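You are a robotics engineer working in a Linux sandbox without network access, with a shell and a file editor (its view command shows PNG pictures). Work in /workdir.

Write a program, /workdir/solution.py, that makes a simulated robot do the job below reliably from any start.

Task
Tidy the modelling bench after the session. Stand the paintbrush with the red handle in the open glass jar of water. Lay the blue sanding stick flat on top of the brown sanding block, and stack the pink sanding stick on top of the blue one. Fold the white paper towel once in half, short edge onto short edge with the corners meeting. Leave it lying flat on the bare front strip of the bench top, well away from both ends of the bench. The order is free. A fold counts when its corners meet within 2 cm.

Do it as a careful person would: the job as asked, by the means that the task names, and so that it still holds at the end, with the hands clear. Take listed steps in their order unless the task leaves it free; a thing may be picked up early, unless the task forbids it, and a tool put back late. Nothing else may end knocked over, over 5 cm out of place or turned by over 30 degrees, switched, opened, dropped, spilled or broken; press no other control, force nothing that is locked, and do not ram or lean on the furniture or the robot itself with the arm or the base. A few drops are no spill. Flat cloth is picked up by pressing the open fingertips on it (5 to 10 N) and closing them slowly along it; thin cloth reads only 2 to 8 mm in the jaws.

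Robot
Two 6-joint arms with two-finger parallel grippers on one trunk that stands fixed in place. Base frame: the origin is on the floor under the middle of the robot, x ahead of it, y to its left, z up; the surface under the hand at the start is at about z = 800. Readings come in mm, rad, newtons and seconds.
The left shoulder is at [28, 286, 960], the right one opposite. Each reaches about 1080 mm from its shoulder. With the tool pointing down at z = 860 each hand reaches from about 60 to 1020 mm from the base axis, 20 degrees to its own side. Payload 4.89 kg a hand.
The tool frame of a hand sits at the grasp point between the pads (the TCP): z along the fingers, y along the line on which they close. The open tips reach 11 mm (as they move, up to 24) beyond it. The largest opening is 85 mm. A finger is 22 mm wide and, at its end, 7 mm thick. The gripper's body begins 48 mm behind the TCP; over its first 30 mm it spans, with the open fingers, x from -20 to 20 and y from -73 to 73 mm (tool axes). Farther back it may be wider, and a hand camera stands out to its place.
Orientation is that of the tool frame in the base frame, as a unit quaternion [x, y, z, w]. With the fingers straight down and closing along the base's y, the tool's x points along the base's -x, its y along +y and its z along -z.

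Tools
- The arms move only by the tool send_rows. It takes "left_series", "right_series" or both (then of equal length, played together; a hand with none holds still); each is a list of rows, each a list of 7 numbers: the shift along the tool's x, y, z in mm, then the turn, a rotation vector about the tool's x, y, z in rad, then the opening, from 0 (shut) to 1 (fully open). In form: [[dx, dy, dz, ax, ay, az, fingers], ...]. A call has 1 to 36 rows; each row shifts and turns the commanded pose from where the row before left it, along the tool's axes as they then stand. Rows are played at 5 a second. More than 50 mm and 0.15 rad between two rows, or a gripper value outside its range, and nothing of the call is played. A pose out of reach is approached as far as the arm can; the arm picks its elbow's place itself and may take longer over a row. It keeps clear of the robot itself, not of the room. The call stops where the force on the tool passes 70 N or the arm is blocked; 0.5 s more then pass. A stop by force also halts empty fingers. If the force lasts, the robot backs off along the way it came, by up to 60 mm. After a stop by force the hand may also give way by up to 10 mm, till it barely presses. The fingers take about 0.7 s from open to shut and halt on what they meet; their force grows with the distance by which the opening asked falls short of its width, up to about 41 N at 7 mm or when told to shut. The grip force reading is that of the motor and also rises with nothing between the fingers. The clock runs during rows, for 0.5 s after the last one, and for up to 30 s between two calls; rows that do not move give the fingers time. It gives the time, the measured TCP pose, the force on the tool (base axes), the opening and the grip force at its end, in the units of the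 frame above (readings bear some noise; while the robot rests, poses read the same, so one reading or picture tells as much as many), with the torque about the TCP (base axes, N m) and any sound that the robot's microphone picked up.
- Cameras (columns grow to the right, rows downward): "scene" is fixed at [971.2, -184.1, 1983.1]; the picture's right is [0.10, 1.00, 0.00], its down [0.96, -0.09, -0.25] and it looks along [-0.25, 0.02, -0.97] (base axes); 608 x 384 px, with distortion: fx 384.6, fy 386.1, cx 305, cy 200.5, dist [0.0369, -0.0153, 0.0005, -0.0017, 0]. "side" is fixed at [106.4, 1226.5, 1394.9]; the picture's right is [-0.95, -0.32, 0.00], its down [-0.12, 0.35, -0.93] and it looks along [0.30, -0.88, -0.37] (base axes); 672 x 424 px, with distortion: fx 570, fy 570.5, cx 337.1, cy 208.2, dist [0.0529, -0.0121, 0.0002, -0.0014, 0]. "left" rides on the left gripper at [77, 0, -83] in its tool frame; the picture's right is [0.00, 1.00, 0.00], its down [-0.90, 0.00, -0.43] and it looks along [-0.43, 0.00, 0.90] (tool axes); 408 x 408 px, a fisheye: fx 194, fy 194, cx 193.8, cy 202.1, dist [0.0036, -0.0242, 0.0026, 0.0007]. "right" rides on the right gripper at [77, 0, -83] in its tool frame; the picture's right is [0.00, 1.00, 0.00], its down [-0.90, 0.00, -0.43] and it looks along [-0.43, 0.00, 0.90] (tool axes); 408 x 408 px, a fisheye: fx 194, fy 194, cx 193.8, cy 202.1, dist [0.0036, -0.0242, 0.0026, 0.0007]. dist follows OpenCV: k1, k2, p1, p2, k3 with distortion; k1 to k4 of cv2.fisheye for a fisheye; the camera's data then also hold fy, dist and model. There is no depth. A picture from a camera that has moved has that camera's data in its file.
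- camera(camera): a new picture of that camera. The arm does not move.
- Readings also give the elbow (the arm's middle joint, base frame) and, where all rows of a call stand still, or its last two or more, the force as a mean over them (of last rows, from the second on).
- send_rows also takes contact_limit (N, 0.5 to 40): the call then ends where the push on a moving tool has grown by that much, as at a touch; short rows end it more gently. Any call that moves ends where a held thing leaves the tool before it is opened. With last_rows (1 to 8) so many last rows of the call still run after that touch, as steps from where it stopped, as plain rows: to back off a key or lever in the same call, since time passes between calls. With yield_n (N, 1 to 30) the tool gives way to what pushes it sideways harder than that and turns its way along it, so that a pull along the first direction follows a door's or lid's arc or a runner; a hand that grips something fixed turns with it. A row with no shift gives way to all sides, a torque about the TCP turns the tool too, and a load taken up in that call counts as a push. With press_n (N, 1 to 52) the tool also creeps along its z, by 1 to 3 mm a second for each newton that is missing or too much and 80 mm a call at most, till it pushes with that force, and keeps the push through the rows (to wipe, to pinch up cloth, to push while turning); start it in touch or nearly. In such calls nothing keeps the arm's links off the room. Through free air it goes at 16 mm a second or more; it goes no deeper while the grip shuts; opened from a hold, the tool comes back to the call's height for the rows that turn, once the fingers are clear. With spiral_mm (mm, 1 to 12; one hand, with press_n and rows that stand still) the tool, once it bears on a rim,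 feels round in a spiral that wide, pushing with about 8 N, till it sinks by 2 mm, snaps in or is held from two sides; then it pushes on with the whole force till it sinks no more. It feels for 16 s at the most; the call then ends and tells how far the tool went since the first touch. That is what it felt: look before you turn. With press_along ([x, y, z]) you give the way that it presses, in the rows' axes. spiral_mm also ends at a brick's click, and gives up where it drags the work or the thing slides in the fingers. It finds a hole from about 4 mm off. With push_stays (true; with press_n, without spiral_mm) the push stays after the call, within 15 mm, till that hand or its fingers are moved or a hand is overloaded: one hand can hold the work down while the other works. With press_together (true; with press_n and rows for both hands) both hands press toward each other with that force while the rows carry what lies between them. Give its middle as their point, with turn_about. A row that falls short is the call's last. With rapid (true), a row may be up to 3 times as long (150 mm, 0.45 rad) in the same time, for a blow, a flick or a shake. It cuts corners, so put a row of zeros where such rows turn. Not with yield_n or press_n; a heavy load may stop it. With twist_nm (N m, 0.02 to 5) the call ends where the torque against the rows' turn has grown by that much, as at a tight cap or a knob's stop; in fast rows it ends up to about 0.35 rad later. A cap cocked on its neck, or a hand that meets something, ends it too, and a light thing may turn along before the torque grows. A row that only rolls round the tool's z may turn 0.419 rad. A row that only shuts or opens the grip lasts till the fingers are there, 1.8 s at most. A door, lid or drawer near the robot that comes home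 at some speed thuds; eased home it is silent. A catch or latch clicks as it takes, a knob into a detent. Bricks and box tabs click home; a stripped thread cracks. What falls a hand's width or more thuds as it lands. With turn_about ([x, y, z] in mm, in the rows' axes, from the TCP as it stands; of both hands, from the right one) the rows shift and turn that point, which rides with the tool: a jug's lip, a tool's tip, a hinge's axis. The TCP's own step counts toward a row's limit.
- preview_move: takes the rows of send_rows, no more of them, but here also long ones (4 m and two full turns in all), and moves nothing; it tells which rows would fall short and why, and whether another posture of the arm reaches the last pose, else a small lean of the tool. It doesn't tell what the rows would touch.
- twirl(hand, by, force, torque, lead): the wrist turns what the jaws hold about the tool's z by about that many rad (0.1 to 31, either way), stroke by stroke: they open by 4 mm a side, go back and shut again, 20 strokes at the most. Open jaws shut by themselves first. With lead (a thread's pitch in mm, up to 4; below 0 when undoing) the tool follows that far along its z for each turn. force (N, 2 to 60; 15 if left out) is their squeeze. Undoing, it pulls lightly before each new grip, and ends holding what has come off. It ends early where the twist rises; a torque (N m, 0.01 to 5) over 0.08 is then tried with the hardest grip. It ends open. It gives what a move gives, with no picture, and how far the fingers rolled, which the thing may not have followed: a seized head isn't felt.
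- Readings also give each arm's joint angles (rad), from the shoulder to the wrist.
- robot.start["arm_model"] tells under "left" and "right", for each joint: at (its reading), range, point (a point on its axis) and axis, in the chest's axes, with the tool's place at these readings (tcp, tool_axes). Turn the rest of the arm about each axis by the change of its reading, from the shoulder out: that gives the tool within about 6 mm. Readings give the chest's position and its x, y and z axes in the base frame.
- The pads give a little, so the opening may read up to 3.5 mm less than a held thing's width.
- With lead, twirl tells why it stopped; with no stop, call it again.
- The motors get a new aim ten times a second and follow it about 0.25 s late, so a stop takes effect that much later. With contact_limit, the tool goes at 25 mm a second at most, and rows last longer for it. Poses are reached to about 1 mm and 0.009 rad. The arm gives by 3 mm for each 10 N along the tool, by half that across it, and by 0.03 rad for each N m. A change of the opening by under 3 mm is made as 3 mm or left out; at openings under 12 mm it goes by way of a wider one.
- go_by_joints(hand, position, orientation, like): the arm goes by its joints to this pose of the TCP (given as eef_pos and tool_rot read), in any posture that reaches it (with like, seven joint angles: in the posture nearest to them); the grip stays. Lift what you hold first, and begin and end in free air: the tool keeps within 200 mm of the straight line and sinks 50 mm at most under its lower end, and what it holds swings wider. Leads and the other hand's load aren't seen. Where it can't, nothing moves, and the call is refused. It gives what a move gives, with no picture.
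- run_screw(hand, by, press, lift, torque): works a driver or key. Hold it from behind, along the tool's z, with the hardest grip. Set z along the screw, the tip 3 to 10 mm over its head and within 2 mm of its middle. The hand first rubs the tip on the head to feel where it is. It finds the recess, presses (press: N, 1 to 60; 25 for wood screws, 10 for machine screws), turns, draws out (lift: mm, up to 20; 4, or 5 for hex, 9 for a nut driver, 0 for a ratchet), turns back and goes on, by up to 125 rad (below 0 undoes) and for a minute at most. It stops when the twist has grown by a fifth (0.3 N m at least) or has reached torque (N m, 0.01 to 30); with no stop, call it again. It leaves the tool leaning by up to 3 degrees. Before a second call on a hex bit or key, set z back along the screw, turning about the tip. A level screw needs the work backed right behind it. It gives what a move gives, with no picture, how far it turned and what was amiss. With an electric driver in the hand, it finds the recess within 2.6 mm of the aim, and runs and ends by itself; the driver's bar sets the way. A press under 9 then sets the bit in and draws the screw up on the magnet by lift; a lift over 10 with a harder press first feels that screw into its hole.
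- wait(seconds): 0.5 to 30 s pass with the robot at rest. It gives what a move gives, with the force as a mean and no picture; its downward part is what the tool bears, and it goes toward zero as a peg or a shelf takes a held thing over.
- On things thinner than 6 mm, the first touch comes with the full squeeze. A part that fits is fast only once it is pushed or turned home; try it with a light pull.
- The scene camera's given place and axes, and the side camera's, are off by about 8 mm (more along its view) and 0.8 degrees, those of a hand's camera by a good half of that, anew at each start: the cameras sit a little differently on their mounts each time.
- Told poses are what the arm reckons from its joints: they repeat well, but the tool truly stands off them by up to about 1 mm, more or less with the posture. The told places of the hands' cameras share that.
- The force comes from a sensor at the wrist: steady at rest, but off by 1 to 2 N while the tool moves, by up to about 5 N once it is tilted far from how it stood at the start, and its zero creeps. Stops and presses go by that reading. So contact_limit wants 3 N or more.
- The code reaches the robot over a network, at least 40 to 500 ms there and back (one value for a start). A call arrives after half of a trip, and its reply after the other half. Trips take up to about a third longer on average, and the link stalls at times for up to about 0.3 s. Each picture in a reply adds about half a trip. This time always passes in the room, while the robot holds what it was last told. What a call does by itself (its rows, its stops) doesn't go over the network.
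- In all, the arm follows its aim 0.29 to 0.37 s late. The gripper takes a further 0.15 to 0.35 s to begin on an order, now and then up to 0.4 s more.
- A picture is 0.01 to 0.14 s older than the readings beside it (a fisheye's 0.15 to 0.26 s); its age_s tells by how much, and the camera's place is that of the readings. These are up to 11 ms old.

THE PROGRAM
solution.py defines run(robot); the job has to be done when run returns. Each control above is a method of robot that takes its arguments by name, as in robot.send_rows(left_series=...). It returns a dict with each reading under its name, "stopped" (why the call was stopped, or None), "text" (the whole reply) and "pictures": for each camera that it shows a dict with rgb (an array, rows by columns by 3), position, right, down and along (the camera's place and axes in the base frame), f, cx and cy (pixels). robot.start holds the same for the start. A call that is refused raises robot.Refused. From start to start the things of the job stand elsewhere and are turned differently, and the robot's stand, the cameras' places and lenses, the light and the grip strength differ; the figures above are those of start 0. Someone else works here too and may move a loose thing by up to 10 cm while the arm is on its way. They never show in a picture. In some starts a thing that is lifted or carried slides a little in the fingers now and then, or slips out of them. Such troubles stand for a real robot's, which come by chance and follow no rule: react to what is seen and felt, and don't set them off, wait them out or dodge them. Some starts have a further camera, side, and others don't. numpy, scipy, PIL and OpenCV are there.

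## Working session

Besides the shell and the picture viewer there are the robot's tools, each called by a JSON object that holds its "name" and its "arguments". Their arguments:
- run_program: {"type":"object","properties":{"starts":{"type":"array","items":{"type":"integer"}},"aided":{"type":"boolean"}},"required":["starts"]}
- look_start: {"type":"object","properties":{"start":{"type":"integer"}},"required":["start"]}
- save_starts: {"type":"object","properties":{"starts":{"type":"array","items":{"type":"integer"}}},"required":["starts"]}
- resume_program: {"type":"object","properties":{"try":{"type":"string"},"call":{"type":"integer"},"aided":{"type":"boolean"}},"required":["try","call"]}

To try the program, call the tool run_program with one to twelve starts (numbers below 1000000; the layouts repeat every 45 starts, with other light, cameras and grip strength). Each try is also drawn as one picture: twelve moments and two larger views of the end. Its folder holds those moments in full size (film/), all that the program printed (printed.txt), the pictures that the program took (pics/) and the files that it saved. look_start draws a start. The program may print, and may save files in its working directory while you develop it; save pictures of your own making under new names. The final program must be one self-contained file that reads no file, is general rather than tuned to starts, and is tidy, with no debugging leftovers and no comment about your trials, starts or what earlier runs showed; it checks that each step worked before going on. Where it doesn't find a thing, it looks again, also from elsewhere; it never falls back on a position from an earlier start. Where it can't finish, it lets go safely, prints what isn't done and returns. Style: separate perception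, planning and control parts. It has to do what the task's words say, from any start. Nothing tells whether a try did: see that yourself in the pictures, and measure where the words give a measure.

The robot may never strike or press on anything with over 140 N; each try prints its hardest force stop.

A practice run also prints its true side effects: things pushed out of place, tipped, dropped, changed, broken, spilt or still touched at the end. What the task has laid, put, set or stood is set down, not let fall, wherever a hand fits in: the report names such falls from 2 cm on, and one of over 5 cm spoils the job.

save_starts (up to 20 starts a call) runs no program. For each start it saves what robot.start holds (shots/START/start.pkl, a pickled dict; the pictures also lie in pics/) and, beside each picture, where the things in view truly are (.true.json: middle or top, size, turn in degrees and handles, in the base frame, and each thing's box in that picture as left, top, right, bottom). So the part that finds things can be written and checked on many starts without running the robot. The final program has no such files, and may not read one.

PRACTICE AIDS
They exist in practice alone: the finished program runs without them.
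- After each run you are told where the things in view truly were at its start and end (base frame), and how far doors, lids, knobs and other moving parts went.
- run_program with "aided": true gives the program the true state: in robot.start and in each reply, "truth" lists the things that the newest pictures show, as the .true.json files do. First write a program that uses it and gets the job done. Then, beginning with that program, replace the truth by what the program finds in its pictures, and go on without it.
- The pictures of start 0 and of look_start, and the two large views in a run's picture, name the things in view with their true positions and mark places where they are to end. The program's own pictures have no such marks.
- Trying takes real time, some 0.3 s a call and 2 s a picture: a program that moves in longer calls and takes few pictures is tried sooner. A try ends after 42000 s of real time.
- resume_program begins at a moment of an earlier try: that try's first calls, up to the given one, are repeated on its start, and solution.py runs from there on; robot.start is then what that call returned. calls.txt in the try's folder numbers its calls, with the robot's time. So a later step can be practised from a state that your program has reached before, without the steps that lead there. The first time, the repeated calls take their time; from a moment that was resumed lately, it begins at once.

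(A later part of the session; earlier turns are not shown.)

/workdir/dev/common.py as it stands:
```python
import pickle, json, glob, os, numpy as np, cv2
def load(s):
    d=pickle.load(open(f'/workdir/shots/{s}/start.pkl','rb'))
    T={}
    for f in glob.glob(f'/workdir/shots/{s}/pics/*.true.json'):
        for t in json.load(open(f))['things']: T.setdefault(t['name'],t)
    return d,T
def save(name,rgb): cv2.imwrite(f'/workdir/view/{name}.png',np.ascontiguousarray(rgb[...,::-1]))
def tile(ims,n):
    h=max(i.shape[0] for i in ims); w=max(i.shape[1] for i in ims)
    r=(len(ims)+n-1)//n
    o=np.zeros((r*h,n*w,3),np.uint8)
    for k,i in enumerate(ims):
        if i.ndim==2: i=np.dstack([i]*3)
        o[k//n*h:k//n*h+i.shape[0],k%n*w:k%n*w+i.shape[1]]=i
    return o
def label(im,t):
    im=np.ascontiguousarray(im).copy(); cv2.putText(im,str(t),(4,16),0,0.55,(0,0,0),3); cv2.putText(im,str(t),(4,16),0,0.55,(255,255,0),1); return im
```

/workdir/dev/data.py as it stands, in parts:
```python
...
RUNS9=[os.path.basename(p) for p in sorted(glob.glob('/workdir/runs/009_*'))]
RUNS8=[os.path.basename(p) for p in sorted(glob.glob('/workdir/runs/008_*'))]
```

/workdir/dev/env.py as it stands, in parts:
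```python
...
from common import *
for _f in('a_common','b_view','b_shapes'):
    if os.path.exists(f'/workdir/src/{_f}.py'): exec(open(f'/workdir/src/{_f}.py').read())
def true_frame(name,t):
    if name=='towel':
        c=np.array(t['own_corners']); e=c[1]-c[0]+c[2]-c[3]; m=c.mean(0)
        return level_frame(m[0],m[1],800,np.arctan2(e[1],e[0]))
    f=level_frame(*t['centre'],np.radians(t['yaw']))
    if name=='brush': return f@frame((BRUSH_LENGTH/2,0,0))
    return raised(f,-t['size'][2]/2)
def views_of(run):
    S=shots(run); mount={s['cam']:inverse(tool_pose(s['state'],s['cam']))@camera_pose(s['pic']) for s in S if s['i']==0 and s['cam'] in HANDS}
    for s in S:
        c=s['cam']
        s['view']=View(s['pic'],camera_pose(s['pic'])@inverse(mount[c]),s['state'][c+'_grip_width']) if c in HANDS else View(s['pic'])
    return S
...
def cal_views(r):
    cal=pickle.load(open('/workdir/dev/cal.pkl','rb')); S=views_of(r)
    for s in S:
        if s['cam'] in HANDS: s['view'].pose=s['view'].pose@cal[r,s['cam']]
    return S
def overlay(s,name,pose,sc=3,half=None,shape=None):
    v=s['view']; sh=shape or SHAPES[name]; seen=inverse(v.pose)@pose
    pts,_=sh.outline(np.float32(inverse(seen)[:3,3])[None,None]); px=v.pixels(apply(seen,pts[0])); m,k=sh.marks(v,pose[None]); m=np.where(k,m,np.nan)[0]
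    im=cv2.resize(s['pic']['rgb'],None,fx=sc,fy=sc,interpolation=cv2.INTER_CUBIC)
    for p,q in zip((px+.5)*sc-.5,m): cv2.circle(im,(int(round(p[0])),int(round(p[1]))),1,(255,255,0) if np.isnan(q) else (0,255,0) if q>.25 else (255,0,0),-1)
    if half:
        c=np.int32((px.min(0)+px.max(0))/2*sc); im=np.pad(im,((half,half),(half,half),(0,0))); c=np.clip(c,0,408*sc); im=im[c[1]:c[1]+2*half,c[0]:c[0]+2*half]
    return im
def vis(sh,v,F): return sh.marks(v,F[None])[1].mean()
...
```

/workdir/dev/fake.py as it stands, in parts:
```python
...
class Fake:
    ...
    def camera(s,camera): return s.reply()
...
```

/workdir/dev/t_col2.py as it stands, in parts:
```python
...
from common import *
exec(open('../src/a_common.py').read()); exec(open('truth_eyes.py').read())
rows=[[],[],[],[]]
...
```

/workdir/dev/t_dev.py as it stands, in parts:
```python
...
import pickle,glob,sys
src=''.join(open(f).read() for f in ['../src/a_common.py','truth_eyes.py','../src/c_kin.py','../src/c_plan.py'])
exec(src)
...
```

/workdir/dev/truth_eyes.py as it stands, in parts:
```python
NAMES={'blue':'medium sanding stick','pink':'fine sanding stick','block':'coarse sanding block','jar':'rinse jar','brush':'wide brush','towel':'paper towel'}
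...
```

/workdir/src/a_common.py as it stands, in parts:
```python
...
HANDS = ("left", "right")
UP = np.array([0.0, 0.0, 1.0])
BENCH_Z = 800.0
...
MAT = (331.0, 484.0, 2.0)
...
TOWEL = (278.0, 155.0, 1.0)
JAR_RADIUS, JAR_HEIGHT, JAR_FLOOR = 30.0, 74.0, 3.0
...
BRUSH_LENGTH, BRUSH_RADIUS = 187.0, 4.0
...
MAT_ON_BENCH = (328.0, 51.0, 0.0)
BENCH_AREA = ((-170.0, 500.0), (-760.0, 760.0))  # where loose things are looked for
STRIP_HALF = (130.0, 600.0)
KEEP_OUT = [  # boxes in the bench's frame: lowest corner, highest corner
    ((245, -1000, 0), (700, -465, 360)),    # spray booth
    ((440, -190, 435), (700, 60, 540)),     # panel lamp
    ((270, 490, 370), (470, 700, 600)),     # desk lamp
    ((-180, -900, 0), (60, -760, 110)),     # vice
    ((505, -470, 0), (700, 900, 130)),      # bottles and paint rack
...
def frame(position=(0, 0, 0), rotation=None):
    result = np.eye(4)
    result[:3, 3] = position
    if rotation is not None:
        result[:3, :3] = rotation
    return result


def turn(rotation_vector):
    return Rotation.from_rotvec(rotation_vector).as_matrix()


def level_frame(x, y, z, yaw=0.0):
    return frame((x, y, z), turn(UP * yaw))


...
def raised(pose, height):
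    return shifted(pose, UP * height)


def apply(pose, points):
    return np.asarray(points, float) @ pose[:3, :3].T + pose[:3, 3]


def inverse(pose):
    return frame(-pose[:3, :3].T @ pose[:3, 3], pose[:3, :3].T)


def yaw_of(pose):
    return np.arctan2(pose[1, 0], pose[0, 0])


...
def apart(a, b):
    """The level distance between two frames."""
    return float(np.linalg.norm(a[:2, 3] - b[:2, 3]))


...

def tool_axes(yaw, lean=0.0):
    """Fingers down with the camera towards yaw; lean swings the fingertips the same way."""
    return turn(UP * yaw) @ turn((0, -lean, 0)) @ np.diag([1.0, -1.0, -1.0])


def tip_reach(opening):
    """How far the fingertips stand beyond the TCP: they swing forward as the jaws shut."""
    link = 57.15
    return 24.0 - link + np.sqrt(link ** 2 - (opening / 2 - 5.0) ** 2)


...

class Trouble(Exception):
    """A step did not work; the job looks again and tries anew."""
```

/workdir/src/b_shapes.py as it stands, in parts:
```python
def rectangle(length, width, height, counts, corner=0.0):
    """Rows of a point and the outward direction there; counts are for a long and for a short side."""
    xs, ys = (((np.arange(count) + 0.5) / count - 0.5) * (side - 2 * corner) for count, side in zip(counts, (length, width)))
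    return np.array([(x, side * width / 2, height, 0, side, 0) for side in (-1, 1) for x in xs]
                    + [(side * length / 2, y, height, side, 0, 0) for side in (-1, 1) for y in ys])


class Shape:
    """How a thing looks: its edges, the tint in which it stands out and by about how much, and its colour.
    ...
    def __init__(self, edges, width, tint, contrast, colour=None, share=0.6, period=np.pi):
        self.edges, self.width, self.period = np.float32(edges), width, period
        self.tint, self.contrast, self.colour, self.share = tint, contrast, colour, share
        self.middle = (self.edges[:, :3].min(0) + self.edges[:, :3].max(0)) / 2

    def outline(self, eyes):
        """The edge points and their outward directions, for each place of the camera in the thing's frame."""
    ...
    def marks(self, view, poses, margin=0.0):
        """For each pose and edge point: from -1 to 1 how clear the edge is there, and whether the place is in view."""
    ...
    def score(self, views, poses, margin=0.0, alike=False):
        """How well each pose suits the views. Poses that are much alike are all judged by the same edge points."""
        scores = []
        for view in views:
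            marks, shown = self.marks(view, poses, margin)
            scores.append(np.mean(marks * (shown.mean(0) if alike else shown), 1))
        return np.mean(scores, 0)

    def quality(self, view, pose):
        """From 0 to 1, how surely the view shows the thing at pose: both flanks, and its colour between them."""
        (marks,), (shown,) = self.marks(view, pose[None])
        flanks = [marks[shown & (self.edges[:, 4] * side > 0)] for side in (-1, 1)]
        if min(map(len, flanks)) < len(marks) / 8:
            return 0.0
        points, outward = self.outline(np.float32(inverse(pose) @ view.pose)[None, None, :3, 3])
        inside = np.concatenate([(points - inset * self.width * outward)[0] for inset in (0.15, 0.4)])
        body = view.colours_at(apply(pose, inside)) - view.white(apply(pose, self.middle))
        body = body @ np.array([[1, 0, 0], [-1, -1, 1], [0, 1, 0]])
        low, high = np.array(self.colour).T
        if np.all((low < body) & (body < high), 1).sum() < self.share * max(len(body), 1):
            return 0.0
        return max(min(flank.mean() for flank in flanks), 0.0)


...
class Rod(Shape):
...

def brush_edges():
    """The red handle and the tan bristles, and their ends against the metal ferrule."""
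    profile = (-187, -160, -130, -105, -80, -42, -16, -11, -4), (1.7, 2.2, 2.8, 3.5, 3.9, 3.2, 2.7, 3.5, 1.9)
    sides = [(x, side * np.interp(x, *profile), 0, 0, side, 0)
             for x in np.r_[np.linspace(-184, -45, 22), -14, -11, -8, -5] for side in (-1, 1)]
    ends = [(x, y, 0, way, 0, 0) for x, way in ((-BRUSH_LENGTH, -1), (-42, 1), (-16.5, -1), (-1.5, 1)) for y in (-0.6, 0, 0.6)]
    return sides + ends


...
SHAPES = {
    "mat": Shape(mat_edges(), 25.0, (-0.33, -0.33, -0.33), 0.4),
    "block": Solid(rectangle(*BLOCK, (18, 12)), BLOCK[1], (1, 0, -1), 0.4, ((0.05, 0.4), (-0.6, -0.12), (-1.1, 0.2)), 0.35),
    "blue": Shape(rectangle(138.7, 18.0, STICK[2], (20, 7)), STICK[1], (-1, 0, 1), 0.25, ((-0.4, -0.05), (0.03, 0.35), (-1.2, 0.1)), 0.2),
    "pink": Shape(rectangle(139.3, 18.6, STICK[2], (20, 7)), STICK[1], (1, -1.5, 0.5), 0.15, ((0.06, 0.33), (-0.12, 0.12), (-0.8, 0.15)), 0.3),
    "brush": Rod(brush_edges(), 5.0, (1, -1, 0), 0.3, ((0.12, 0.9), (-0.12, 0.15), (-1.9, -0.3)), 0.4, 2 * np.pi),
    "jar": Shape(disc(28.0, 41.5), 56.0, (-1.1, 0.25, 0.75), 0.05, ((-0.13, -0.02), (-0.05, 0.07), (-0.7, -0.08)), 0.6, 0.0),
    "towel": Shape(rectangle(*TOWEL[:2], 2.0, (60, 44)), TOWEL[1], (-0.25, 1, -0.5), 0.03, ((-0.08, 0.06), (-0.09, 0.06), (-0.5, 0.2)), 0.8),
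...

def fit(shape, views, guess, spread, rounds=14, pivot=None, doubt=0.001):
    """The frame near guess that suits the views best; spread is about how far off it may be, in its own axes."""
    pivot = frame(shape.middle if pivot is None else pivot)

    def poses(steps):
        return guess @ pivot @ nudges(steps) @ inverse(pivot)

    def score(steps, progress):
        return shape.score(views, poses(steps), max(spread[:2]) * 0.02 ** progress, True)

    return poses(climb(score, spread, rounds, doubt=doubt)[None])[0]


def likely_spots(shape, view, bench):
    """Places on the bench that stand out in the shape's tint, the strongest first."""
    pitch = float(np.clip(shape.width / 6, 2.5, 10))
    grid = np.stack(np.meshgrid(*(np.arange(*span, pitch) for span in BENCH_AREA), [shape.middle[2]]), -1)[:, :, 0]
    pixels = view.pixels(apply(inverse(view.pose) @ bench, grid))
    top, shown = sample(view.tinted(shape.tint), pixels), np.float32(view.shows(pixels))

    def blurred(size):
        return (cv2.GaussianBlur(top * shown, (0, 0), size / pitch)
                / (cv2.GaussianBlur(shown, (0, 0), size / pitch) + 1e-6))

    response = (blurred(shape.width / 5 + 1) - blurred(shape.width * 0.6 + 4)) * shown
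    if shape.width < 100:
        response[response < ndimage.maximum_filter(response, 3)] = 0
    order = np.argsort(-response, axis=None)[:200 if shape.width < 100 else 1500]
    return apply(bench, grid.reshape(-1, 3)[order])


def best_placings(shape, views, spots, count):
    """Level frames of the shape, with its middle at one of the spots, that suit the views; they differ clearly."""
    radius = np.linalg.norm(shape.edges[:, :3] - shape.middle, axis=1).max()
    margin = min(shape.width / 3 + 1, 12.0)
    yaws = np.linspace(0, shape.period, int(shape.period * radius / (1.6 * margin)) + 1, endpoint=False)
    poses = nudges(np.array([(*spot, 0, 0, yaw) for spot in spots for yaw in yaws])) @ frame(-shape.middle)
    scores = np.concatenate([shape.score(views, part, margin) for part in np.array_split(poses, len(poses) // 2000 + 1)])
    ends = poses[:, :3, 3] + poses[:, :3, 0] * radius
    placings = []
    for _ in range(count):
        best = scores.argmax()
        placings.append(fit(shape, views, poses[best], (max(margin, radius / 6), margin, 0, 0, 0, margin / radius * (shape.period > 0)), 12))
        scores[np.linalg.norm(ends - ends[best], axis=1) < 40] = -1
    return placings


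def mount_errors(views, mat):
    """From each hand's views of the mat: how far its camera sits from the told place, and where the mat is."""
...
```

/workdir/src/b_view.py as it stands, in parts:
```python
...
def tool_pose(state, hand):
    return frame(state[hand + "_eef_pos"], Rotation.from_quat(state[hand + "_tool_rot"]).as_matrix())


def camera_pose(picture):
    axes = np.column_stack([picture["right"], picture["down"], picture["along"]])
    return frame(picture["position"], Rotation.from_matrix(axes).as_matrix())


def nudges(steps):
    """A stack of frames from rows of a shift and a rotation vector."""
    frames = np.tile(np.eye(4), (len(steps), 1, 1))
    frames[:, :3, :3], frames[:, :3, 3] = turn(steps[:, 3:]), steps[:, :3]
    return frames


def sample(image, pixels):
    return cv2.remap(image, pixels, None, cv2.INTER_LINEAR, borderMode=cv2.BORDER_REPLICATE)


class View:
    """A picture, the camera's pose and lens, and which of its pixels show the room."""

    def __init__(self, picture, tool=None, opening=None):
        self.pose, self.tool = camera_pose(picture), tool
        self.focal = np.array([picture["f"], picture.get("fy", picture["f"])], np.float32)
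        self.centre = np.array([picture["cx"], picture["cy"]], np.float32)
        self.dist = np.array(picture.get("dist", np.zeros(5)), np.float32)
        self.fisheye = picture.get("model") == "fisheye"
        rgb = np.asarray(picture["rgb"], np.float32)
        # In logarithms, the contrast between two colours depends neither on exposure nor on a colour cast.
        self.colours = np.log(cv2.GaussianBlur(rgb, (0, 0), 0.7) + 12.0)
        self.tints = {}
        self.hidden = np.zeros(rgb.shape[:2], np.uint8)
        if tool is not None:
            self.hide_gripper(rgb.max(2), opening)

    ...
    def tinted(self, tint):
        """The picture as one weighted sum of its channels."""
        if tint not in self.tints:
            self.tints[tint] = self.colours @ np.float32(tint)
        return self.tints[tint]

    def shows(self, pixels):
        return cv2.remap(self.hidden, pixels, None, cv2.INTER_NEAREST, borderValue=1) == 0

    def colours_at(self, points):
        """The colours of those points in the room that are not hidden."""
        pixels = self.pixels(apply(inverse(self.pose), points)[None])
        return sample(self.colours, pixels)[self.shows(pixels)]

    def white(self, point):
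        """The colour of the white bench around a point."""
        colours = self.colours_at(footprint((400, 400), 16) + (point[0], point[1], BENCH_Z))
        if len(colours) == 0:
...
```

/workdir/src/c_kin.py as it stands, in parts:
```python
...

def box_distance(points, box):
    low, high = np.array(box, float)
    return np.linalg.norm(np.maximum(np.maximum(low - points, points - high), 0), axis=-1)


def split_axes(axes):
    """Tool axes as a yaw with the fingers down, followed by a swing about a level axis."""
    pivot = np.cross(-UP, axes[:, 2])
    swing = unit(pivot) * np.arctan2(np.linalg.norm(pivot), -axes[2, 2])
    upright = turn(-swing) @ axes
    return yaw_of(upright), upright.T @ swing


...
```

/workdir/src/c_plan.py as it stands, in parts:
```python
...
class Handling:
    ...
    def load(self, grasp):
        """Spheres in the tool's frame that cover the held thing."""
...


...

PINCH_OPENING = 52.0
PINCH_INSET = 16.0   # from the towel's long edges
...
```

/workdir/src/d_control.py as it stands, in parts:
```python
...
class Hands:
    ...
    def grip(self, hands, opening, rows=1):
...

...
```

View /workdir/view/a.png

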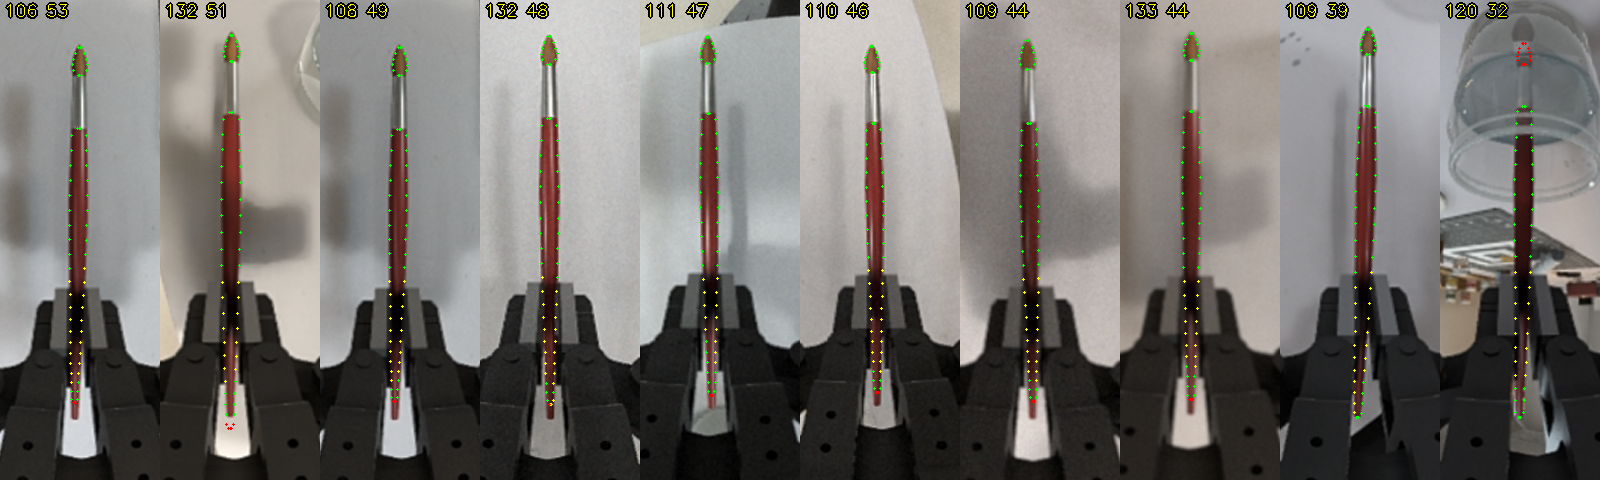

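```bash
cd /workdir/dev; cat >> t12.py <<'EOF'
for b,s,n,P in sorted(bad,key=lambda b:-b[0])[:26:2]:
    t=s['fresh'][NAMES[n]]; c=apply(P,(-93.5,0,0) if n=='brush' else (0,0,4))
    print(n,s['id'],round(b),t['tilt'],t['foot_top_z'],'fit tilt',round(np.degrees(np.arcsin(P[2,0]))),'dc',(c-t['centre']).round(1),'w',s['state'][s['cam']+'_grip_width'])
for b,s,n,P in sorted([b for b in bad if b[2]!='brush'],key=lambda b:-b[0])[:10]:
    t=s['fresh'][NAMES[n]]; c=apply(P,(0,0,4))
    print(n,s['id'],round(b),t['tilt'],t['foot_top_z'],'fit tilt',round(np.degrees(np.arcsin(P[2,0]))),'dc',(c-t['centre']).round(1),'w',s['state'][s['cam']+'_grip_width'])
save('a',tile([label(overlay(s,n,P,1.5)[130:520,220:380],f"{s['id']} {b:.0f}") for b,s,n,P in sorted([b for b in bad if b[2]!='brush'],key=lambda b:-b[0])[:10]],10))
EOF
python t12.py | tail -23
```

```text
brush 106 53 21 [827.0, 841.0] fit tilt 3 dc [ 0.6 -0.3 -7.1] w 6.1
brush 108 49 20 [827.0, 841.0] fit tilt 4 dc [ 0.6 -0.4 -7.6] w 6.1
brush 111 47 18 [827.0, 841.0] fit tilt 2 dc [-0.9  1.5 -5.6] w 6.0
brush 109 44 19 [827.0, 841.0] fit tilt 5 dc [ 0.3  0.8 -5.7] w 6.1
brush 109 39 16 [827.0, 841.0] fit tilt -2 dc [ 0.7 -2.3  0.2] w 6.1
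brush 92 26 70 [822.0, 1000.0] fit tilt -77 dc [ 3.2  1.  -8. ] w 6.1
brush 117 25 71 [820.0, 999.0] fit tilt -78 dc [ 0.7  1.6 -8. ] w 6.1
blue 31 22 0 [830.0, 838.0] fit tilt 14 dc [ 3.9  7.4 -2.7] w 16.3
blue 34 20 0 [883.0, 891.0] fit tilt 13 dc [ 4.1  6.4 -1.3] w 16.4
blue 36 18 0 [852.0, 860.0] fit tilt 11 dc [ 2.7 -1.8 -5.6] w 15.5
pink 59 16 0 [895.0, 903.0] fit tilt 2 dc [ 1.4 -0.5  3.8] w 16.4
blue 56 16 180 [830.0, 838.0] fit tilt 3 dc [ 0.2  0.3 -3.2] w 16.1
blue 57 15 0 [830.0, 838.0] fit tilt 13 dc [1.2 0.8 0.1] w 15.9
blue 31 22 0 [830.0, 838.0] fit tilt 14 dc [ 3.9  7.4 -2.7] w 16.3
blue 34 20 0 [883.0, 891.0] fit tilt 13 dc [ 4.1  6.4 -1.3] w 16.4
blue 32 19 0 [830.0, 838.0] fit tilt 14 dc [ 2.   4.4 -1.1] w 15.9
blue 36 18 0 [852.0, 860.0] fit tilt 11 dc [ 2.7 -1.8 -5.6] w 15.5
pink 59 16 0 [895.0, 903.0] fit tilt 2 dc [ 1.4 -0.5  3.8] w 16.4
pink 64 16 1 [860.0, 870.0] fit tilt 6 dc [-9.8 -1.5 -1.4] w 16.5
blue 56 16 180 [830.0, 838.0] fit tilt 3 dc [ 0.2  0.3 -3.2] w 16.1
blue 55 15 0 [830.0, 838.0] fit tilt 4 dc [ 1.2 -0.6 -0.8] w 16.5
blue 57 15 0 [830.0, 838.0] fit tilt 13 dc [1.2 0.8 0.1] w 15.9
blue 31 14 0 [830.0, 838.0] fit tilt -2 dc [0.1 1.7 1.2] w 15.6
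```

View /workdir/view/a.png

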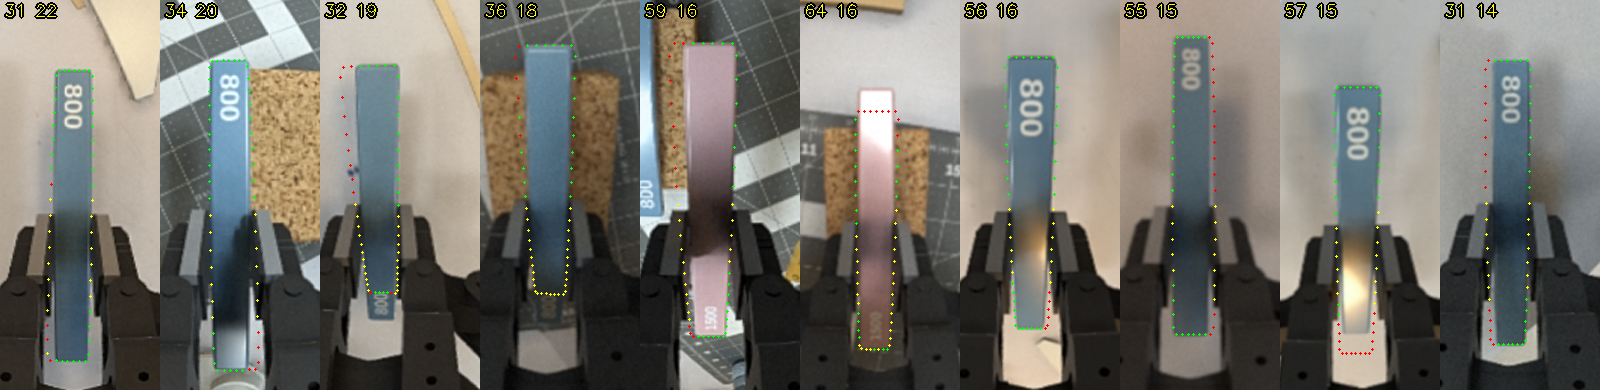

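```bash
cd /workdir; python - <<'EOF'
s=open('src/b_shapes.py').read()
a=s.index('def likely_spots')
s=s[:a]+'''def fit_held(shape, view, guess, grip):
    """The frame of a held thing, which may have slid along its x or pivoted about the point grip."""
    pivot = frame(grip)
    steps = np.array([(x, 0, 0, 0, pitch, 0) for x in np.arange(-30, 30.5) for pitch in np.arange(-24, 25) * 0.025])
    centred = fit(shape, [view], guess, (0, 1.5, 0, 0, 0, 0.012), 8, grip, 0.004, 1.2)
    poses = centred @ pivot @ nudges(steps) @ inverse(pivot)
    scores = np.mean([shape.marks(view, poses, margin)[0].mean(1) for margin in (0, 1.5)], 0)
    scores -= 0.05 * np.tanh(np.abs(steps[:, 4]) / 0.1) + 0.05 * np.tanh(np.abs(steps[:, 0]) / 12)
    return poses[scores.argmax()]


'''+s[a:]
s=s.replace("pivot=None, doubt=0.001):","pivot=None, doubt=0.001, margin=0.0):").replace("max(spread[:2]) * 0.02 ** progress, True)","max(max(spread[:2]) * 0.02 ** progress, margin), True)")
open('src/b_shapes.py','w').write(s)
EOF
cd dev; cat > t12.py <<'EOF'
from env import *
import copy
rng=np.random.default_rng(1); R={}; bad=[]
for r in RUNS9+RUNS8:
    for s in cal_views(r):
        h=s['cam']
        if h not in HANDS: continue
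        v=s['view']; w=s['state'][h+'_grip_width']
        for n in ('blue','pink','brush'):
            t=s['fresh'].get(NAMES[n])
            if not t or np.linalg.norm(t['centre']-v.tool[:3,3])>55 or not (12<w<19 if n!='brush' else 3<w<9): continue
            sh=SHAPES[n]; tip=apply(v.tool,(0,0,24)); span=np.diff(t['foot_top_z'])[0]
            F=level_frame(*t['centre'],np.radians(t['yaw'])); tl=np.arcsin(max(span-(8 if n!='brush' else 10),0)/t['size'][0]) if span<100 else np.radians(t['tilt'])
            if n=='brush' and span>100 and t['foot_top_z'][0]<860: continue
            back=frame((93.5,0,0)) if n=='brush' else frame((0,0,-4))
            F=max([F@frame((0,0,0),turn((0,k*tl,0)))@back for k in(1,-1)],key=lambda f:sh.marks(v,f[None],1)[0].mean())
            piv=apply(inverse(F),tip)
            if abs(piv[2])>9 or abs(piv[1])>4: continue
            piv=piv*(1,0,0)
            for mode,off in(('same',(rng.normal(0,1),0,0,0,0,0)),('slid',(rng.choice([-10,10]),0,0,0,0,0)),('pitch',(rng.normal(0,2),0,0,0,rng.choice([-.25,.25]),0))):
                M=frame(piv); g=F@M@nudges(np.array([off],float))[0]@inverse(M)
                P=fit_held(sh,v,g,piv); e=inverse(F@M)@P@M; rv=np.degrees(Rotation.from_matrix(e[:3,:3]).as_rotvec())
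                R.setdefault((n,mode),[]).append((*e[:2,3],*rv[1:],sh.quality(v,P),sh.marks(v,P[None],1.5)[0].mean()))
for k,L in sorted(R.items()):
    A=np.array(L); print(k,len(A),'med',np.median(A[:,:4],0).round(1),'p90',np.percentile(np.abs(A[:,:4]),90,axis=0).round(1),'max',np.abs(A[:,:4]).max(0).round(0),'q',np.percentile(A[:,4:],[0,10,50],axis=0).T.round(2).tolist())
EOF
time python t12.py
```

```text
('blue', 'pitch') 50 med [-0.3  0.3 -1.4 -0.1] p90 [ 6.2  1.4 14.3  1. ] max [25.  3. 20.  1.] q [[0.0, 0.07, 0.48], [0.34, 0.48, 0.59]]
('blue', 'same') 50 med [-0.2  0.   0.  -0.1] p90 [1.3 1.4 1.4 0.5] max [3. 3. 3. 1.] q [[0.0, 0.08, 0.4], [0.39, 0.54, 0.66]]
('blue', 'slid') 50 med [ 0.   0.2  0.  -0.1] p90 [2.  1.4 1.4 0.6] max [22.  2. 21.  1.] q [[0.0, 0.09, 0.4], [0.39, 0.53, 0.66]]
('brush', 'pitch') 46 med [0.6 0.1 0.  0. ] p90 [2.2 1.3 1.4 0.4] max [5. 2. 4. 1.] q [[0.0, 0.53, 0.77], [0.71, 0.74, 0.78]]
('brush', 'same') 46 med [0.8 0.1 0.  0.1] p90 [1.8 1.2 0.  0.3] max [3. 2. 1. 0.] q [[0.0, 0.69, 0.79], [0.73, 0.74, 0.79]]
('brush', 'slid') 46 med [1.  0.1 0.  0. ] p90 [2.  1.2 0.7 0.4] max [3. 2. 1. 0.] q [[0.0, 0.68, 0.79], [0.73, 0.74, 0.79]]
('pink', 'pitch') 83 med [ 0.1  0.1  0.  -0.3] p90 [29.3  1.6 14.3  1.1] max [32.  3. 27.  1.] q [[0.0, 0.0, 0.25], [0.35, 0.42, 0.51]]
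('pink', 'same') 83 med [ 0.2 -0.1  0.   0. ] p90 [1.6 1.  0.  0.7] max [2. 2. 1. 1.] q [[0.0, 0.0, 0.25], [0.35, 0.45, 0.58]]
('pink', 'slid') 83 med [ 0.  -0.3  0.   0.2] p90 [2.  0.9 1.1 0.8] max [17.  2. 33.  1.] q [[0.0, 0.0, 0.2], [0.31, 0.44, 0.58]]
real	0m37.730s
user	0m37.545s
sys	0m1.485s
```

```bash
cd /workdir/dev; cat > t13.py <<'EOF'
from env import *
def brush_in_jar(jar, heading, stage):
    offset, height, slant = stage
    around = turn(UP * heading)
    return frame(jar[:3, 3] + around @ (offset, 0, height), around @ turn((0, np.pi / 2 - slant, 0)))
ims=[]; sh=SHAPES['brush']; tw=SHAPES['towel']
for r in RUNS9:
    S=[s for s in cal_views(r) if s['cam'] in HANDS]; o=r[9:]
    # folded towel
    c=[k for k,s in enumerate(S) if s['cam']=='left' and s['fresh'].get('paper towel',{}).get('lies_open',1)<.7 and s['state']['left_grip_width']>60]
    if c:
        V=[S[c[0]]['view'],S[c[0]+1]['view']]; t=S[c[0]]['fresh']['paper towel']; C=np.array(t['own_corners']); B=S[0]['truth']['bench front']['top']
        g=level_frame(B[0],t['centre'][1],800,0.06); res=[]
        for L in range(110,171,4):
            s_=Shape(rectangle(L,155,3,(36,36)),L,tw.tint,tw.contrast,tw.colour,.7); P=fit(s_,V,g,(10,6,0,0,0,.05)); res.append((s_.score(V,P[None])[0],L,P,s_))
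        sc,L,P,s_=max(res,key=lambda a:a[0])
        K=np.array(t['corners']); o+=f" L{L} sc{sc:.2f} q{[round(float(s_.quality(v,P)),2) for v in V]} trueL {np.ptp(apply(inverse(P),K)[:,0]):.0f} gap {(C[1]-C[0])[0]:.0f},{(C[2]-C[3])[0]:.0f} dx{P[0,3]-B[0]:.0f}"
    for s in S[-2:]:
        t=s['truth']['wide brush']
        if t['centre'][2]<870: continue
        v=s['view']; J=true_frame('jar',s['truth']['rinse jar'])
        Ps=np.array([brush_in_jar(J,h,(24.5,3.5,.56)) for h in np.arange(0,6.28,.03)]); P=Ps[sh.score([v],Ps,3).argmax()]
        P=fit(sh,[v],P,(2,3,3,0,.03,.03)); o+=f" | q{sh.quality(v,P):.2f} vis{vis(sh,v,P):.1f} e{np.linalg.norm(apply(P,(-93.5,0,0))-t['centre']):.0f} jq{SHAPES['jar'].quality(v,J):.2f}"
    print(o)
EOF
time python t13.py
```

```text
1 L114 sc0.56 q[0.32, 0.52] trueL 133 gap -2,-6 dx-12 | q0.73 vis1.0 e3 jq0.06 | q0.00 vis0.3 e2 jq0.00
10 L126 sc0.53 q[0.38, 0.39] trueL 131 gap -8,3 dx-7 | q0.75 vis1.0 e4 jq0.36 | q0.77 vis1.0 e2 jq0.00
11 L138 sc0.64 q[0.43, 0.48] trueL 137 gap -6,-8 dx-2 | q0.75 vis1.0 e7 jq0.35 | q0.94 vis1.0 e47 jq0.00
13 L126 sc0.58 q[0.34, 0.44] trueL 126 gap 2,6 dx-3 | q0.76 vis1.0 e8 jq0.00 | q0.92 vis1.0 e36 jq0.00
15 L114 sc0.51 q[0.35, 0.44] trueL 128 gap -3,2 dx-13 | q0.69 vis1.0 e10 jq0.39 | q0.43 vis1.0 e43 jq0.00
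21 L126 sc0.63 q[0.55, 0.5] trueL 127 gap -4,-3 dx-6 | q0.76 vis1.0 e3 jq0.00 | q0.68 vis0.9 e44 jq0.00
28
29 L126 sc0.53 q[0.44, 0.5] trueL 125 gap -4,0 dx-7 | q0.92 vis1.0 e43 jq0.00 | q0.00 vis0.2 e2 jq0.66
4 L134 sc0.59 q[0.43, 0.43] trueL 132 gap 2,-5 dx-1 | q0.71 vis1.0 e3 jq0.00 | q0.54 vis1.0 e41 jq0.00
5 L138 sc0.63 q[0.42, 0.42] trueL 137 gap -4,-7 dx-1 | q0.82 vis1.0 e39 jq0.34 | q0.58 vis1.0 e43 jq0.00
7 L126 sc0.61 q[0.43, 0.52] trueL 123 gap -5,2 dx-2
8 L126 sc0.63 q[0.46, 0.54] trueL 124 gap -4,1 dx-7 | q0.85 vis1.0 e41 jq0.00 | q0.73 vis1.0 e2 jq0.00
real	0m21.949s
user	0m21.879s
sys	0m0.206s
```

```bash
cd /workdir/dev; cat > t14.py <<'EOF'
from env import *
sh=SHAPES['jar']; ims=[]
for r in RUNS9:
    for s in cal_views(r):
        t=s['truth']['wide brush']
        if s['cam']!='right' or not 880<t['foot_top_z'][0]<892 or t['foot_top_z'][1]<1000: continue
        v=s['view']; J=true_frame('jar',s['truth']['rinse jar']); J[:3,:3]=np.eye(3)
        P=fit(sh,[v],J@level_frame(5,-5,0),(8,8,0,0,0,0))
        b=v.colours_at(apply(P,sh.edges[:,:3]-10*sh.edges[:,3:]))-v.white(P[:3,3]); b=np.median(b,0)
        m,k=sh.marks(v,P[None]); print(r[9:],'e%.1f q%.2f m%.2f vis%.1f'%(apart(P,J),sh.quality(v,P),m[k].mean(),k.mean()),np.round([b[0]-b[1],b[2]-b[1],b[1]],2),end=' ; ')
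        ims.append(overlay(s,'jar',P,1.5,80))
save('a',tile(ims,7))
EOF
python t14.py
```

```text
1 e2.6 q0.85 m0.85 vis1.0 [-0.05 -0.01 -0.4 ] ; Traceback (most recent call last):
  File "/workdir/dev/t14.py", line 11, in <module>
    ims.append(overlay(s,'jar',P,1.5,80))
               ~~~~~~~^^^^^^^^^^^^^^^^^^
  File "/workdir/dev/env.py", line 34, in overlay
    c=np.int32((px.min(0)+px.max(0))/2*sc); im=np.pad(im,((half,half),(half,half),(0,0))); c=np.clip(c,0,408*sc); im=im[c[1]:c[1]+2*half,c[0]:c[0]+2*half]
                                                                                                                     ~~^^^^^^^^^^^^^^^^^^^^^^^^^^^^^^^^^^^
TypeError: slice indices must be integers or None or have an __index__ method
```

View /workdir/view/a.png

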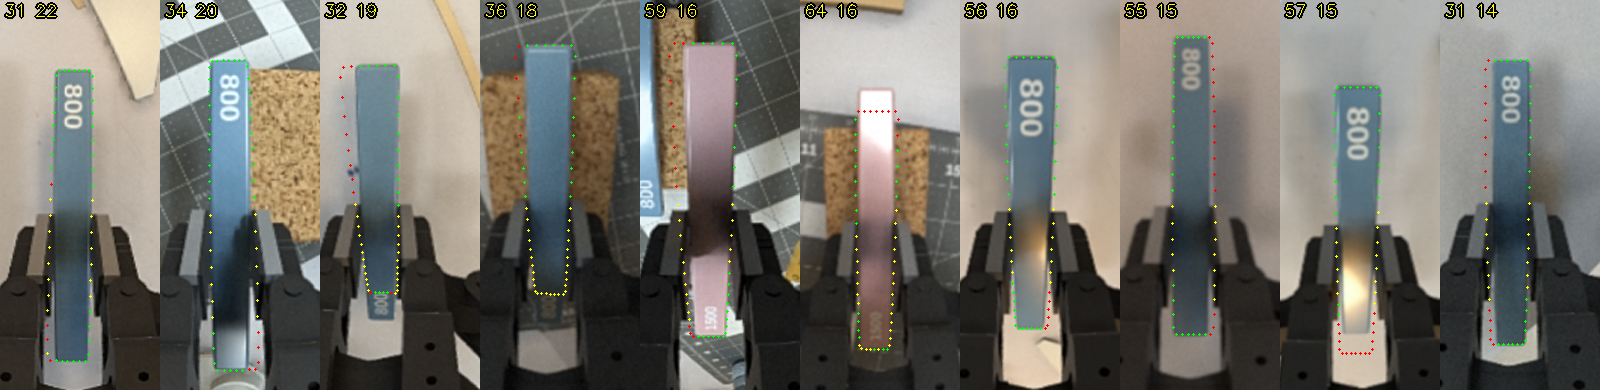

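```bash
cd /workdir/dev; sed -i 's/c=np.clip(c,0,408\*sc)/c=np.clip(c,0,int(408*sc))/' env.py; python t14.py
```

```text
1 e2.6 q0.85 m0.85 vis1.0 [-0.05 -0.01 -0.4 ] ; 10 e2.7 q0.82 m0.84 vis1.0 [-0.05 -0.01 -0.43] ; 11 e1.3 q0.83 m0.85 vis1.0 [-0.04 -0.01 -0.4 ] ; 13 e1.0 q0.76 m0.79 vis1.0 [-0.04 -0.01 -0.39] ; 15 e1.4 q0.68 m0.72 vis1.0 [-0.04 -0.01 -0.34] ; 21 e0.7 q0.80 m0.82 vis1.0 [-0.05 -0.01 -0.38] ; 29 e0.4 q0.78 m0.79 vis1.0 [-0.05 -0.01 -0.42] ; 4 e2.4 q0.80 m0.81 vis1.0 [-0.05 -0.01 -0.34] ; 5 e2.0 q0.76 m0.78 vis1.0 [-0.04  0.   -0.34] ; 7 e0.6 q0.77 m0.82 vis0.8 [-0.04 -0.01 -0.37] ; 7 e0.6 q0.74 m0.80 vis1.0 [-0.04 -0.02 -0.36] ; 8 e1.8 q0.79 m0.83 vis1.0 [-0.03 -0.   -0.31] ; 
```

```bash
cd /workdir; python - <<'EOF'
s=open('src/b_shapes.py').read()
s=s.replace("((-0.13, -0.02), (-0.05, 0.07), (-0.7, -0.08))","((-0.13, -0.01), (-0.05, 0.07), (-0.8, -0.08))")
# sides used by quality
s=s.replace('''        self.middle = (self.edges[:, :3].min(0) + self.edges[:, :3].max(0)) / 2
''','''        self.middle = (self.edges[:, :3].min(0) + self.edges[:, :3].max(0)) / 2
        self.sides = [self.edges[:, 4] > 0, self.edges[:, 4] < 0]
''')
s=s.replace('''        flanks = [marks[shown & (self.edges[:, 4] * side > 0)] for side in (-1, 1)]
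        if min(map(len, flanks)) < len(marks) / 8:
            return 0.0
''','''        if min(shown[side].mean() for side in self.sides) < 0.3:
            return 0.0
''').replace("return max(min(flank.mean() for flank in flanks), 0.0)","return max(min(marks[side & shown].mean() for side in self.sides), 0.0)")
s=s.replace('''def brush_edges''','''class Sheet(Shape):
    """The towel, open or folded; its ends have to show as well as its flanks."""

    def __init__(self, length):
        super().__init__(rectangle(length, TOWEL[1], 2.0, (int(length / 5), 36)), min(length, TOWEL[1]),
                         (-0.25, 1, -0.5), 0.03, ((-0.08, 0.06), (-0.09, 0.06), (-0.6, 0.2)), 0.75)
        self.sides += [self.edges[:, 3] > 0, self.edges[:, 3] < 0]


def brush_edges''')
import re
s=re.sub(r'    "towel": Shape.*\n','    "towel": Sheet(TOWEL[0]),\n',s)
s=s.replace('''    margin = min(shape.width / 3 + 1, 12.0)
''','''    margin = min(shape.width / 3 + 1, 12.0)
''')
s=s.replace('''    scores = np.concatenate([shape.score(views, part, margin) for part in np.array_split(poses, len(poses) // 2000 + 1)])
''','''    scores = shape.score(views, poses, margin)
''').replace('''        scores = []
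        for view in views:
            marks, shown = self.marks(view, poses, margin)
            scores.append(np.mean(marks * (shown.mean(0) if alike else shown), 1))
        return np.mean(scores, 0)
''','''        scores = np.zeros(len(poses))
        for view, first in itertools.product(views, range(0, len(poses), 1000)):
            marks, shown = self.marks(view, poses[first:first + 1000], margin)
            scores[first:first + 1000] += np.mean(marks * (shown.mean(0) if alike else shown), 1)
        return scores / len(views)
''')
a=s.index('def likely_spots'); b=s.index('def best_placings')
s=s[:a]+'''def likely_spots(shape, view, plane):
    """Places on a level plane above the bench's frame that stand out in the shape's tint."""
    pitch = float(np.clip(shape.width / 6, 2.5, 12))
    grid = np.stack(np.meshgrid(*(np.arange(*span, pitch) for span in BENCH_AREA), [shape.middle[2]]), -1)[:, :, 0]
    pixels = view.pixels(apply(inverse(view.pose) @ plane, grid))
    top, shown = sample(view.tinted(shape.tint), pixels), np.float32(view.shows(pixels))

    def blurred(size):
        return cv2.GaussianBlur(top * shown, (0, 0), size / pitch) / (cv2.GaussianBlur(shown, (0, 0), size / pitch) + 1e-6)

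    response = blurred(shape.width / 5 + 1) - blurred(shape.width * 0.6 + 4)
    likely = (shown > 0) & np.all([box_distance(grid, box) > 45 for box in KEEP_OUT], 0)
    if isinstance(shape, Sheet):
        likely &= np.abs(grid[..., 0]) < STRIP_HALF[0] + 20
    else:
        likely &= response == ndimage.maximum_filter(response, 3)
    order = np.argsort(-response[likely])[:1200 if isinstance(shape, Sheet) else 200]
    return apply(plane, grid[likely][order])


'''+s[b:]
s=s.replace('''    """Level frames of the shape, with its middle at one of the spots, that suit the views; they differ clearly."""
''','''    """Level frames of the shape, with its middle at one of the spots, that suit the views; they differ clearly."""
    if len(spots) == 0:
        return []
''')
open('src/b_shapes.py','w').write(s)
# move shared helpers to the common part
k=open('src/c_kin.py').read(); a=k.index('def box_distance'); b=k.index('def split_axes'); bd=k[a:b]; open('src/c_kin.py','w').write(k[:a]+k[b:])
p=open('src/c_plan.py').read(); a=p.index('def brush_in_jar'); b=p.index('PINCH_OPENING = '); open('src/c_plan.py','w').write(p[:a]+p[b:])
c=open('src/a_common.py').read()
c=c.replace('def tool_axes',bd+'def tool_axes')
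c=c.replace('class Trouble','''def brush_in_jar(jar, heading, offset, height, slant):
    """The brush's frame when it slants towards heading, its tip offset from the jar's axis and at height."""
    around = turn(UP * heading)
    return frame(jar[:3, 3] + around @ (offset, 0, height), around @ turn((0, np.pi / 2 - slant, 0)))


class Trouble''')
open('src/a_common.py','w').write(c)
v=open('src/b_view.py').read()
v=v.replace('''    def __init__(self, picture, tool=None, opening=None):
        self.pose, self.tool = camera_pose(picture), tool''','''    def __init__(self, picture, pose, tool=None, opening=None):
        self.pose, self.tool = pose, tool''')
open('src/b_view.py','w').write(v)
e=open('dev/env.py').read()
e=e.replace("View(s['pic'],camera_pose(s['pic'])@inverse","View(s['pic'],camera_pose(s['pic']),camera_pose(s['pic'])@inverse").replace("else View(s['pic'])","else View(s['pic'],camera_pose(s['pic']))").replace("'b_shapes')","'b_shapes','b_eyes')")
open('dev/env.py','w').write(e)
EOF
cat > src/b_eyes.py <<'EOF'


SURE = 0.25  # the least quality at which a thing counts as seen
# The heights above the bench at which a thing's frame is looked for; the first is the usual one.
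LEVELS = {"block": (MAT[2],), "jar": (0,), "towel": (0,), "brush": (BRUSH_RADIUS,), "blue": (0, 18, 34), "pink": (0, 18, 38)}
LONG_THINGS = ("blue", "pink", "brush")
BRUSH_AT_REST = (24.5, JAR_FLOOR + 0.5, 0.56)  # leaning on the jar's rim


class Eyes:
    """Takes pictures and finds the things of the job in them. What is not seen is given as None."""

    def __init__(self, robot):
        self.robot = robot
        pictures = robot.start["pictures"]
        self.mounts = {hand: inverse(tool_pose(robot.start, hand)) @ camera_pose(pictures[hand]) for hand in HANDS}
        self.errors = dict.fromkeys(HANDS, np.eye(4))
        self.bench = None

    def view(self, camera, picture, readings):
        told = camera_pose(picture)
        if camera not in HANDS:
            return View(picture, told)
        return View(picture, told @ self.errors[camera], told @ inverse(self.mounts[camera]), readings[camera + "_grip_width"])

    def look(self, camera, readings):
        return self.view(camera, self.robot.camera(camera=camera)["pictures"][camera], readings)

    def rough_bench(self, views):
        """The bench's frame, to within a few centimetres, from where the mat shows."""
        mat = SHAPES["mat"]
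        poses = nudges(np.array(list(itertools.product(
            np.arange(500, 1150, 14), np.arange(-400, 400, 14), [BENCH_Z], [0], [0], np.arange(-3, 4) * 0.07))))
        scores = mat.score(views, poses, 14)
        return poses[scores.argmax()] @ inverse(frame(MAT_ON_BENCH)) if scores.max() > 0.15 else None

    def calibrate(self, views, rough_bench):
        """Corrects the hands' cameras, and their views, by these views of the mat, and places the bench exactly."""
        every = views["left"] + views["right"]
        mat = fit(SHAPES["mat"], every, rough_bench @ frame(MAT_ON_BENCH), (14, 14, 0, 0, 0, 0.04), margin=6)
        errors, mat = mount_errors(views, mat)
        corrected = {view: view.pose @ errors[hand] for hand in HANDS for view in views[hand]}
        scores = [[SHAPES["mat"].score([view], (view.pose @ inverse(corrected[view]) @ mat)[None])[0] for view in views[hand]]
                  for hand in HANDS]
        if np.mean(scores, 1).min() < SURE:
            raise Trouble("the cutting mat does not show clearly")
        for view, pose in corrected.items():
            view.pose = pose
        self.errors = {hand: self.errors[hand] @ errors[hand] for hand in HANDS}
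        self.bench = mat @ inverse(frame(MAT_ON_BENCH))

    def track(self, name, views, guess):
        """The thing's frame if it lies about at guess, in the same plane."""
        shape = SHAPES[name]
        pose = fit(shape, views, guess, (6, 5, 0, 0, 0, 0.05 * (shape.period > 0)))
        return pose if max(shape.quality(view, pose) for view in views) > SURE else None

    def search(self, name, views):
        """The thing's frame, wherever on the bench the views show it."""
        shape = SHAPES[name]
        found = [(pose, level) for view in views for level in LEVELS[name]
                 for pose in best_placings(shape, [view], likely_spots(shape, view, raised(self.bench, level)), 3)
                 if shape.quality(view, pose) > SURE]

        def distance(view, pose):
            return np.linalg.norm(apply(pose, shape.middle) - view.pose[:3, 3])

        def support(pose, level):
            usual = 1.0 if level == LEVELS[name][0] else 0.9
            return usual * sum(shape.quality(view, pose) * min(1, (330 / distance(view, pose)) ** 2) for view in views)

        best = max(found, key=lambda option: support(*option), default=None)
        if best is None or support(*best) < SURE:
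            return None
        pose = best[0]
        near = [view for view in views if distance(view, pose) < 520 and shape.marks(view, pose[None])[1].mean() > 0.6] or views
        level = fit(shape, near, pose, (3, 3, 0, 0, 0, 0.03 * (shape.period > 0)))
        if name not in LONG_THINGS or len(near) < 2:
            return level
        free = fit(shape, near, pose, (6, 6, 8, 0.03 * (name != "brush"), 0.1, 0.04), 28)
        gain = shape.score(near, np.array([free, level])) @ (1, -1)
        return free if gain > 0.08 or best[1] != LEVELS[name][0] else level

    def held(self, name, view, grasp):
        """The grasp as the hand's camera shows it now: the thing may have slid or pivoted in the fingers."""
        shape = SHAPES[name]
        grip = apply(grasp, (0, 0, tip_reach(shape.width))) * (1, 0, 0)
        pose = fit_held(shape, view, view.tool @ inverse(grasp), grip)
        return inverse(pose) @ view.tool if shape.marks(view, pose[None], 1.5)[0].mean() > SURE else None

    def standing_brush(self, views, jar):
        """The brush's frame if it stands in the jar."""
        shape = SHAPES["brush"]
        poses = np.array([brush_in_jar(jar, heading, *BRUSH_AT_REST) for heading in np.arange(0, 2 * np.pi, 0.03)])
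        pose = fit(shape, views, poses[shape.score(views, poses, 3).argmax()], (2, 3, 3, 0, 0.04, 0.04))
        return pose if max(shape.quality(view, pose) for view in views) > 0.45 else None

    def folded_towel(self, views, guess):
        """The towel's frame if it lies about at guess and is no longer than its two halves laid on each other."""
        for length in TOWEL[0] / 2 + np.array((-12, -6, -18, 0, -24, 6)):
            shape = Sheet(length)
            pose = fit(shape, views, guess, (10, 8, 0, 0, 0, 0.06))
            if max(shape.quality(view, pose) for view in views) > SURE * 0.8:
                return pose
        return None
EOF
cd dev; cat > t15.py <<'EOF'
from env import *
class R: pass
out=[]
for n in range(int(sys.argv[1]),60,2):
    d,T=load(n); r=R(); r.start=d; e=Eyes(r); V=[e.view(c,p,d) for c,p in d['pictures'].items()]; t=time.time()
    B=e.rough_bench(V); t=time.time()-t
    if B is None: out.append(f'{n}:NONE'); continue
    M=B@frame(MAT_ON_BENCH); err=M[:2,3]-np.array(T['bench front']['top'])[:2]-MAT_ON_BENCH[:2]
    out.append(f"{n}:{np.linalg.norm(err):.0f},{yaw_of(B):.2f},{SHAPES['mat'].score(V,M[None],14)[0]:.2f}")
print(' '.join(out),t)
EOF
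export OMP_NUM_THREADS=1; python t15.py 0 > o0.txt 2>&1 & python t15.py 1 > o1.txt 2>&1; wait; cat o0.txt o1.txt
```

```text
0:10,0.00,0.46 2:15,0.00,0.52 4:13,0.00,0.40 6:17,0.00,0.40 8:5,0.00,0.42 10:9,0.00,0.47 12:9,0.00,0.48 14:10,0.00,0.42 16:6,0.00,0.48 18:12,0.00,0.40 20:3,0.00,0.56 22:6,0.00,0.48 24:9,0.00,0.48 26:5,0.00,0.52 28:14,0.00,0.60 30:6,0.00,0.58 32:5,0.00,0.59 34:13,0.00,0.48 36:17,0.00,0.43 38:3,0.00,0.52 40:16,0.00,0.47 42:11,0.00,0.44 44:5,0.00,0.53 46:3,0.00,0.41 48:10,0.00,0.39 50:23,0.00,0.35 52:5,0.00,0.44 54:9,0.00,0.59 56:3,0.00,0.48 58:10,0.00,0.43 1.1934409141540527
1:13,0.00,0.38 3:7,0.00,0.39 5:6,0.00,0.40 7:5,0.00,0.46 9:9,0.00,0.42 11:13,0.00,0.36 13:13,0.00,0.42 15:19,0.00,0.43 17:6,0.00,0.48 19:6,0.00,0.38 21:6,0.00,0.51 23:9,0.07,0.31 25:9,0.00,0.53 27:21,0.00,0.44 29:6,0.00,0.56 31:5,0.00,0.44 33:28,0.00,0.32 35:7,0.00,0.38 37:9,0.00,0.40 39:9,0.00,0.53 41:6,0.00,0.40 43:6,0.00,0.35 45:7,0.00,0.33 47:15,0.00,0.55 49:3,0.00,0.56 51:15,0.00,0.53 53:5,0.00,0.46 55:9,0.00,0.52 57:16,0.00,0.48 59:7,0.00,0.51 1.197047233581543
```

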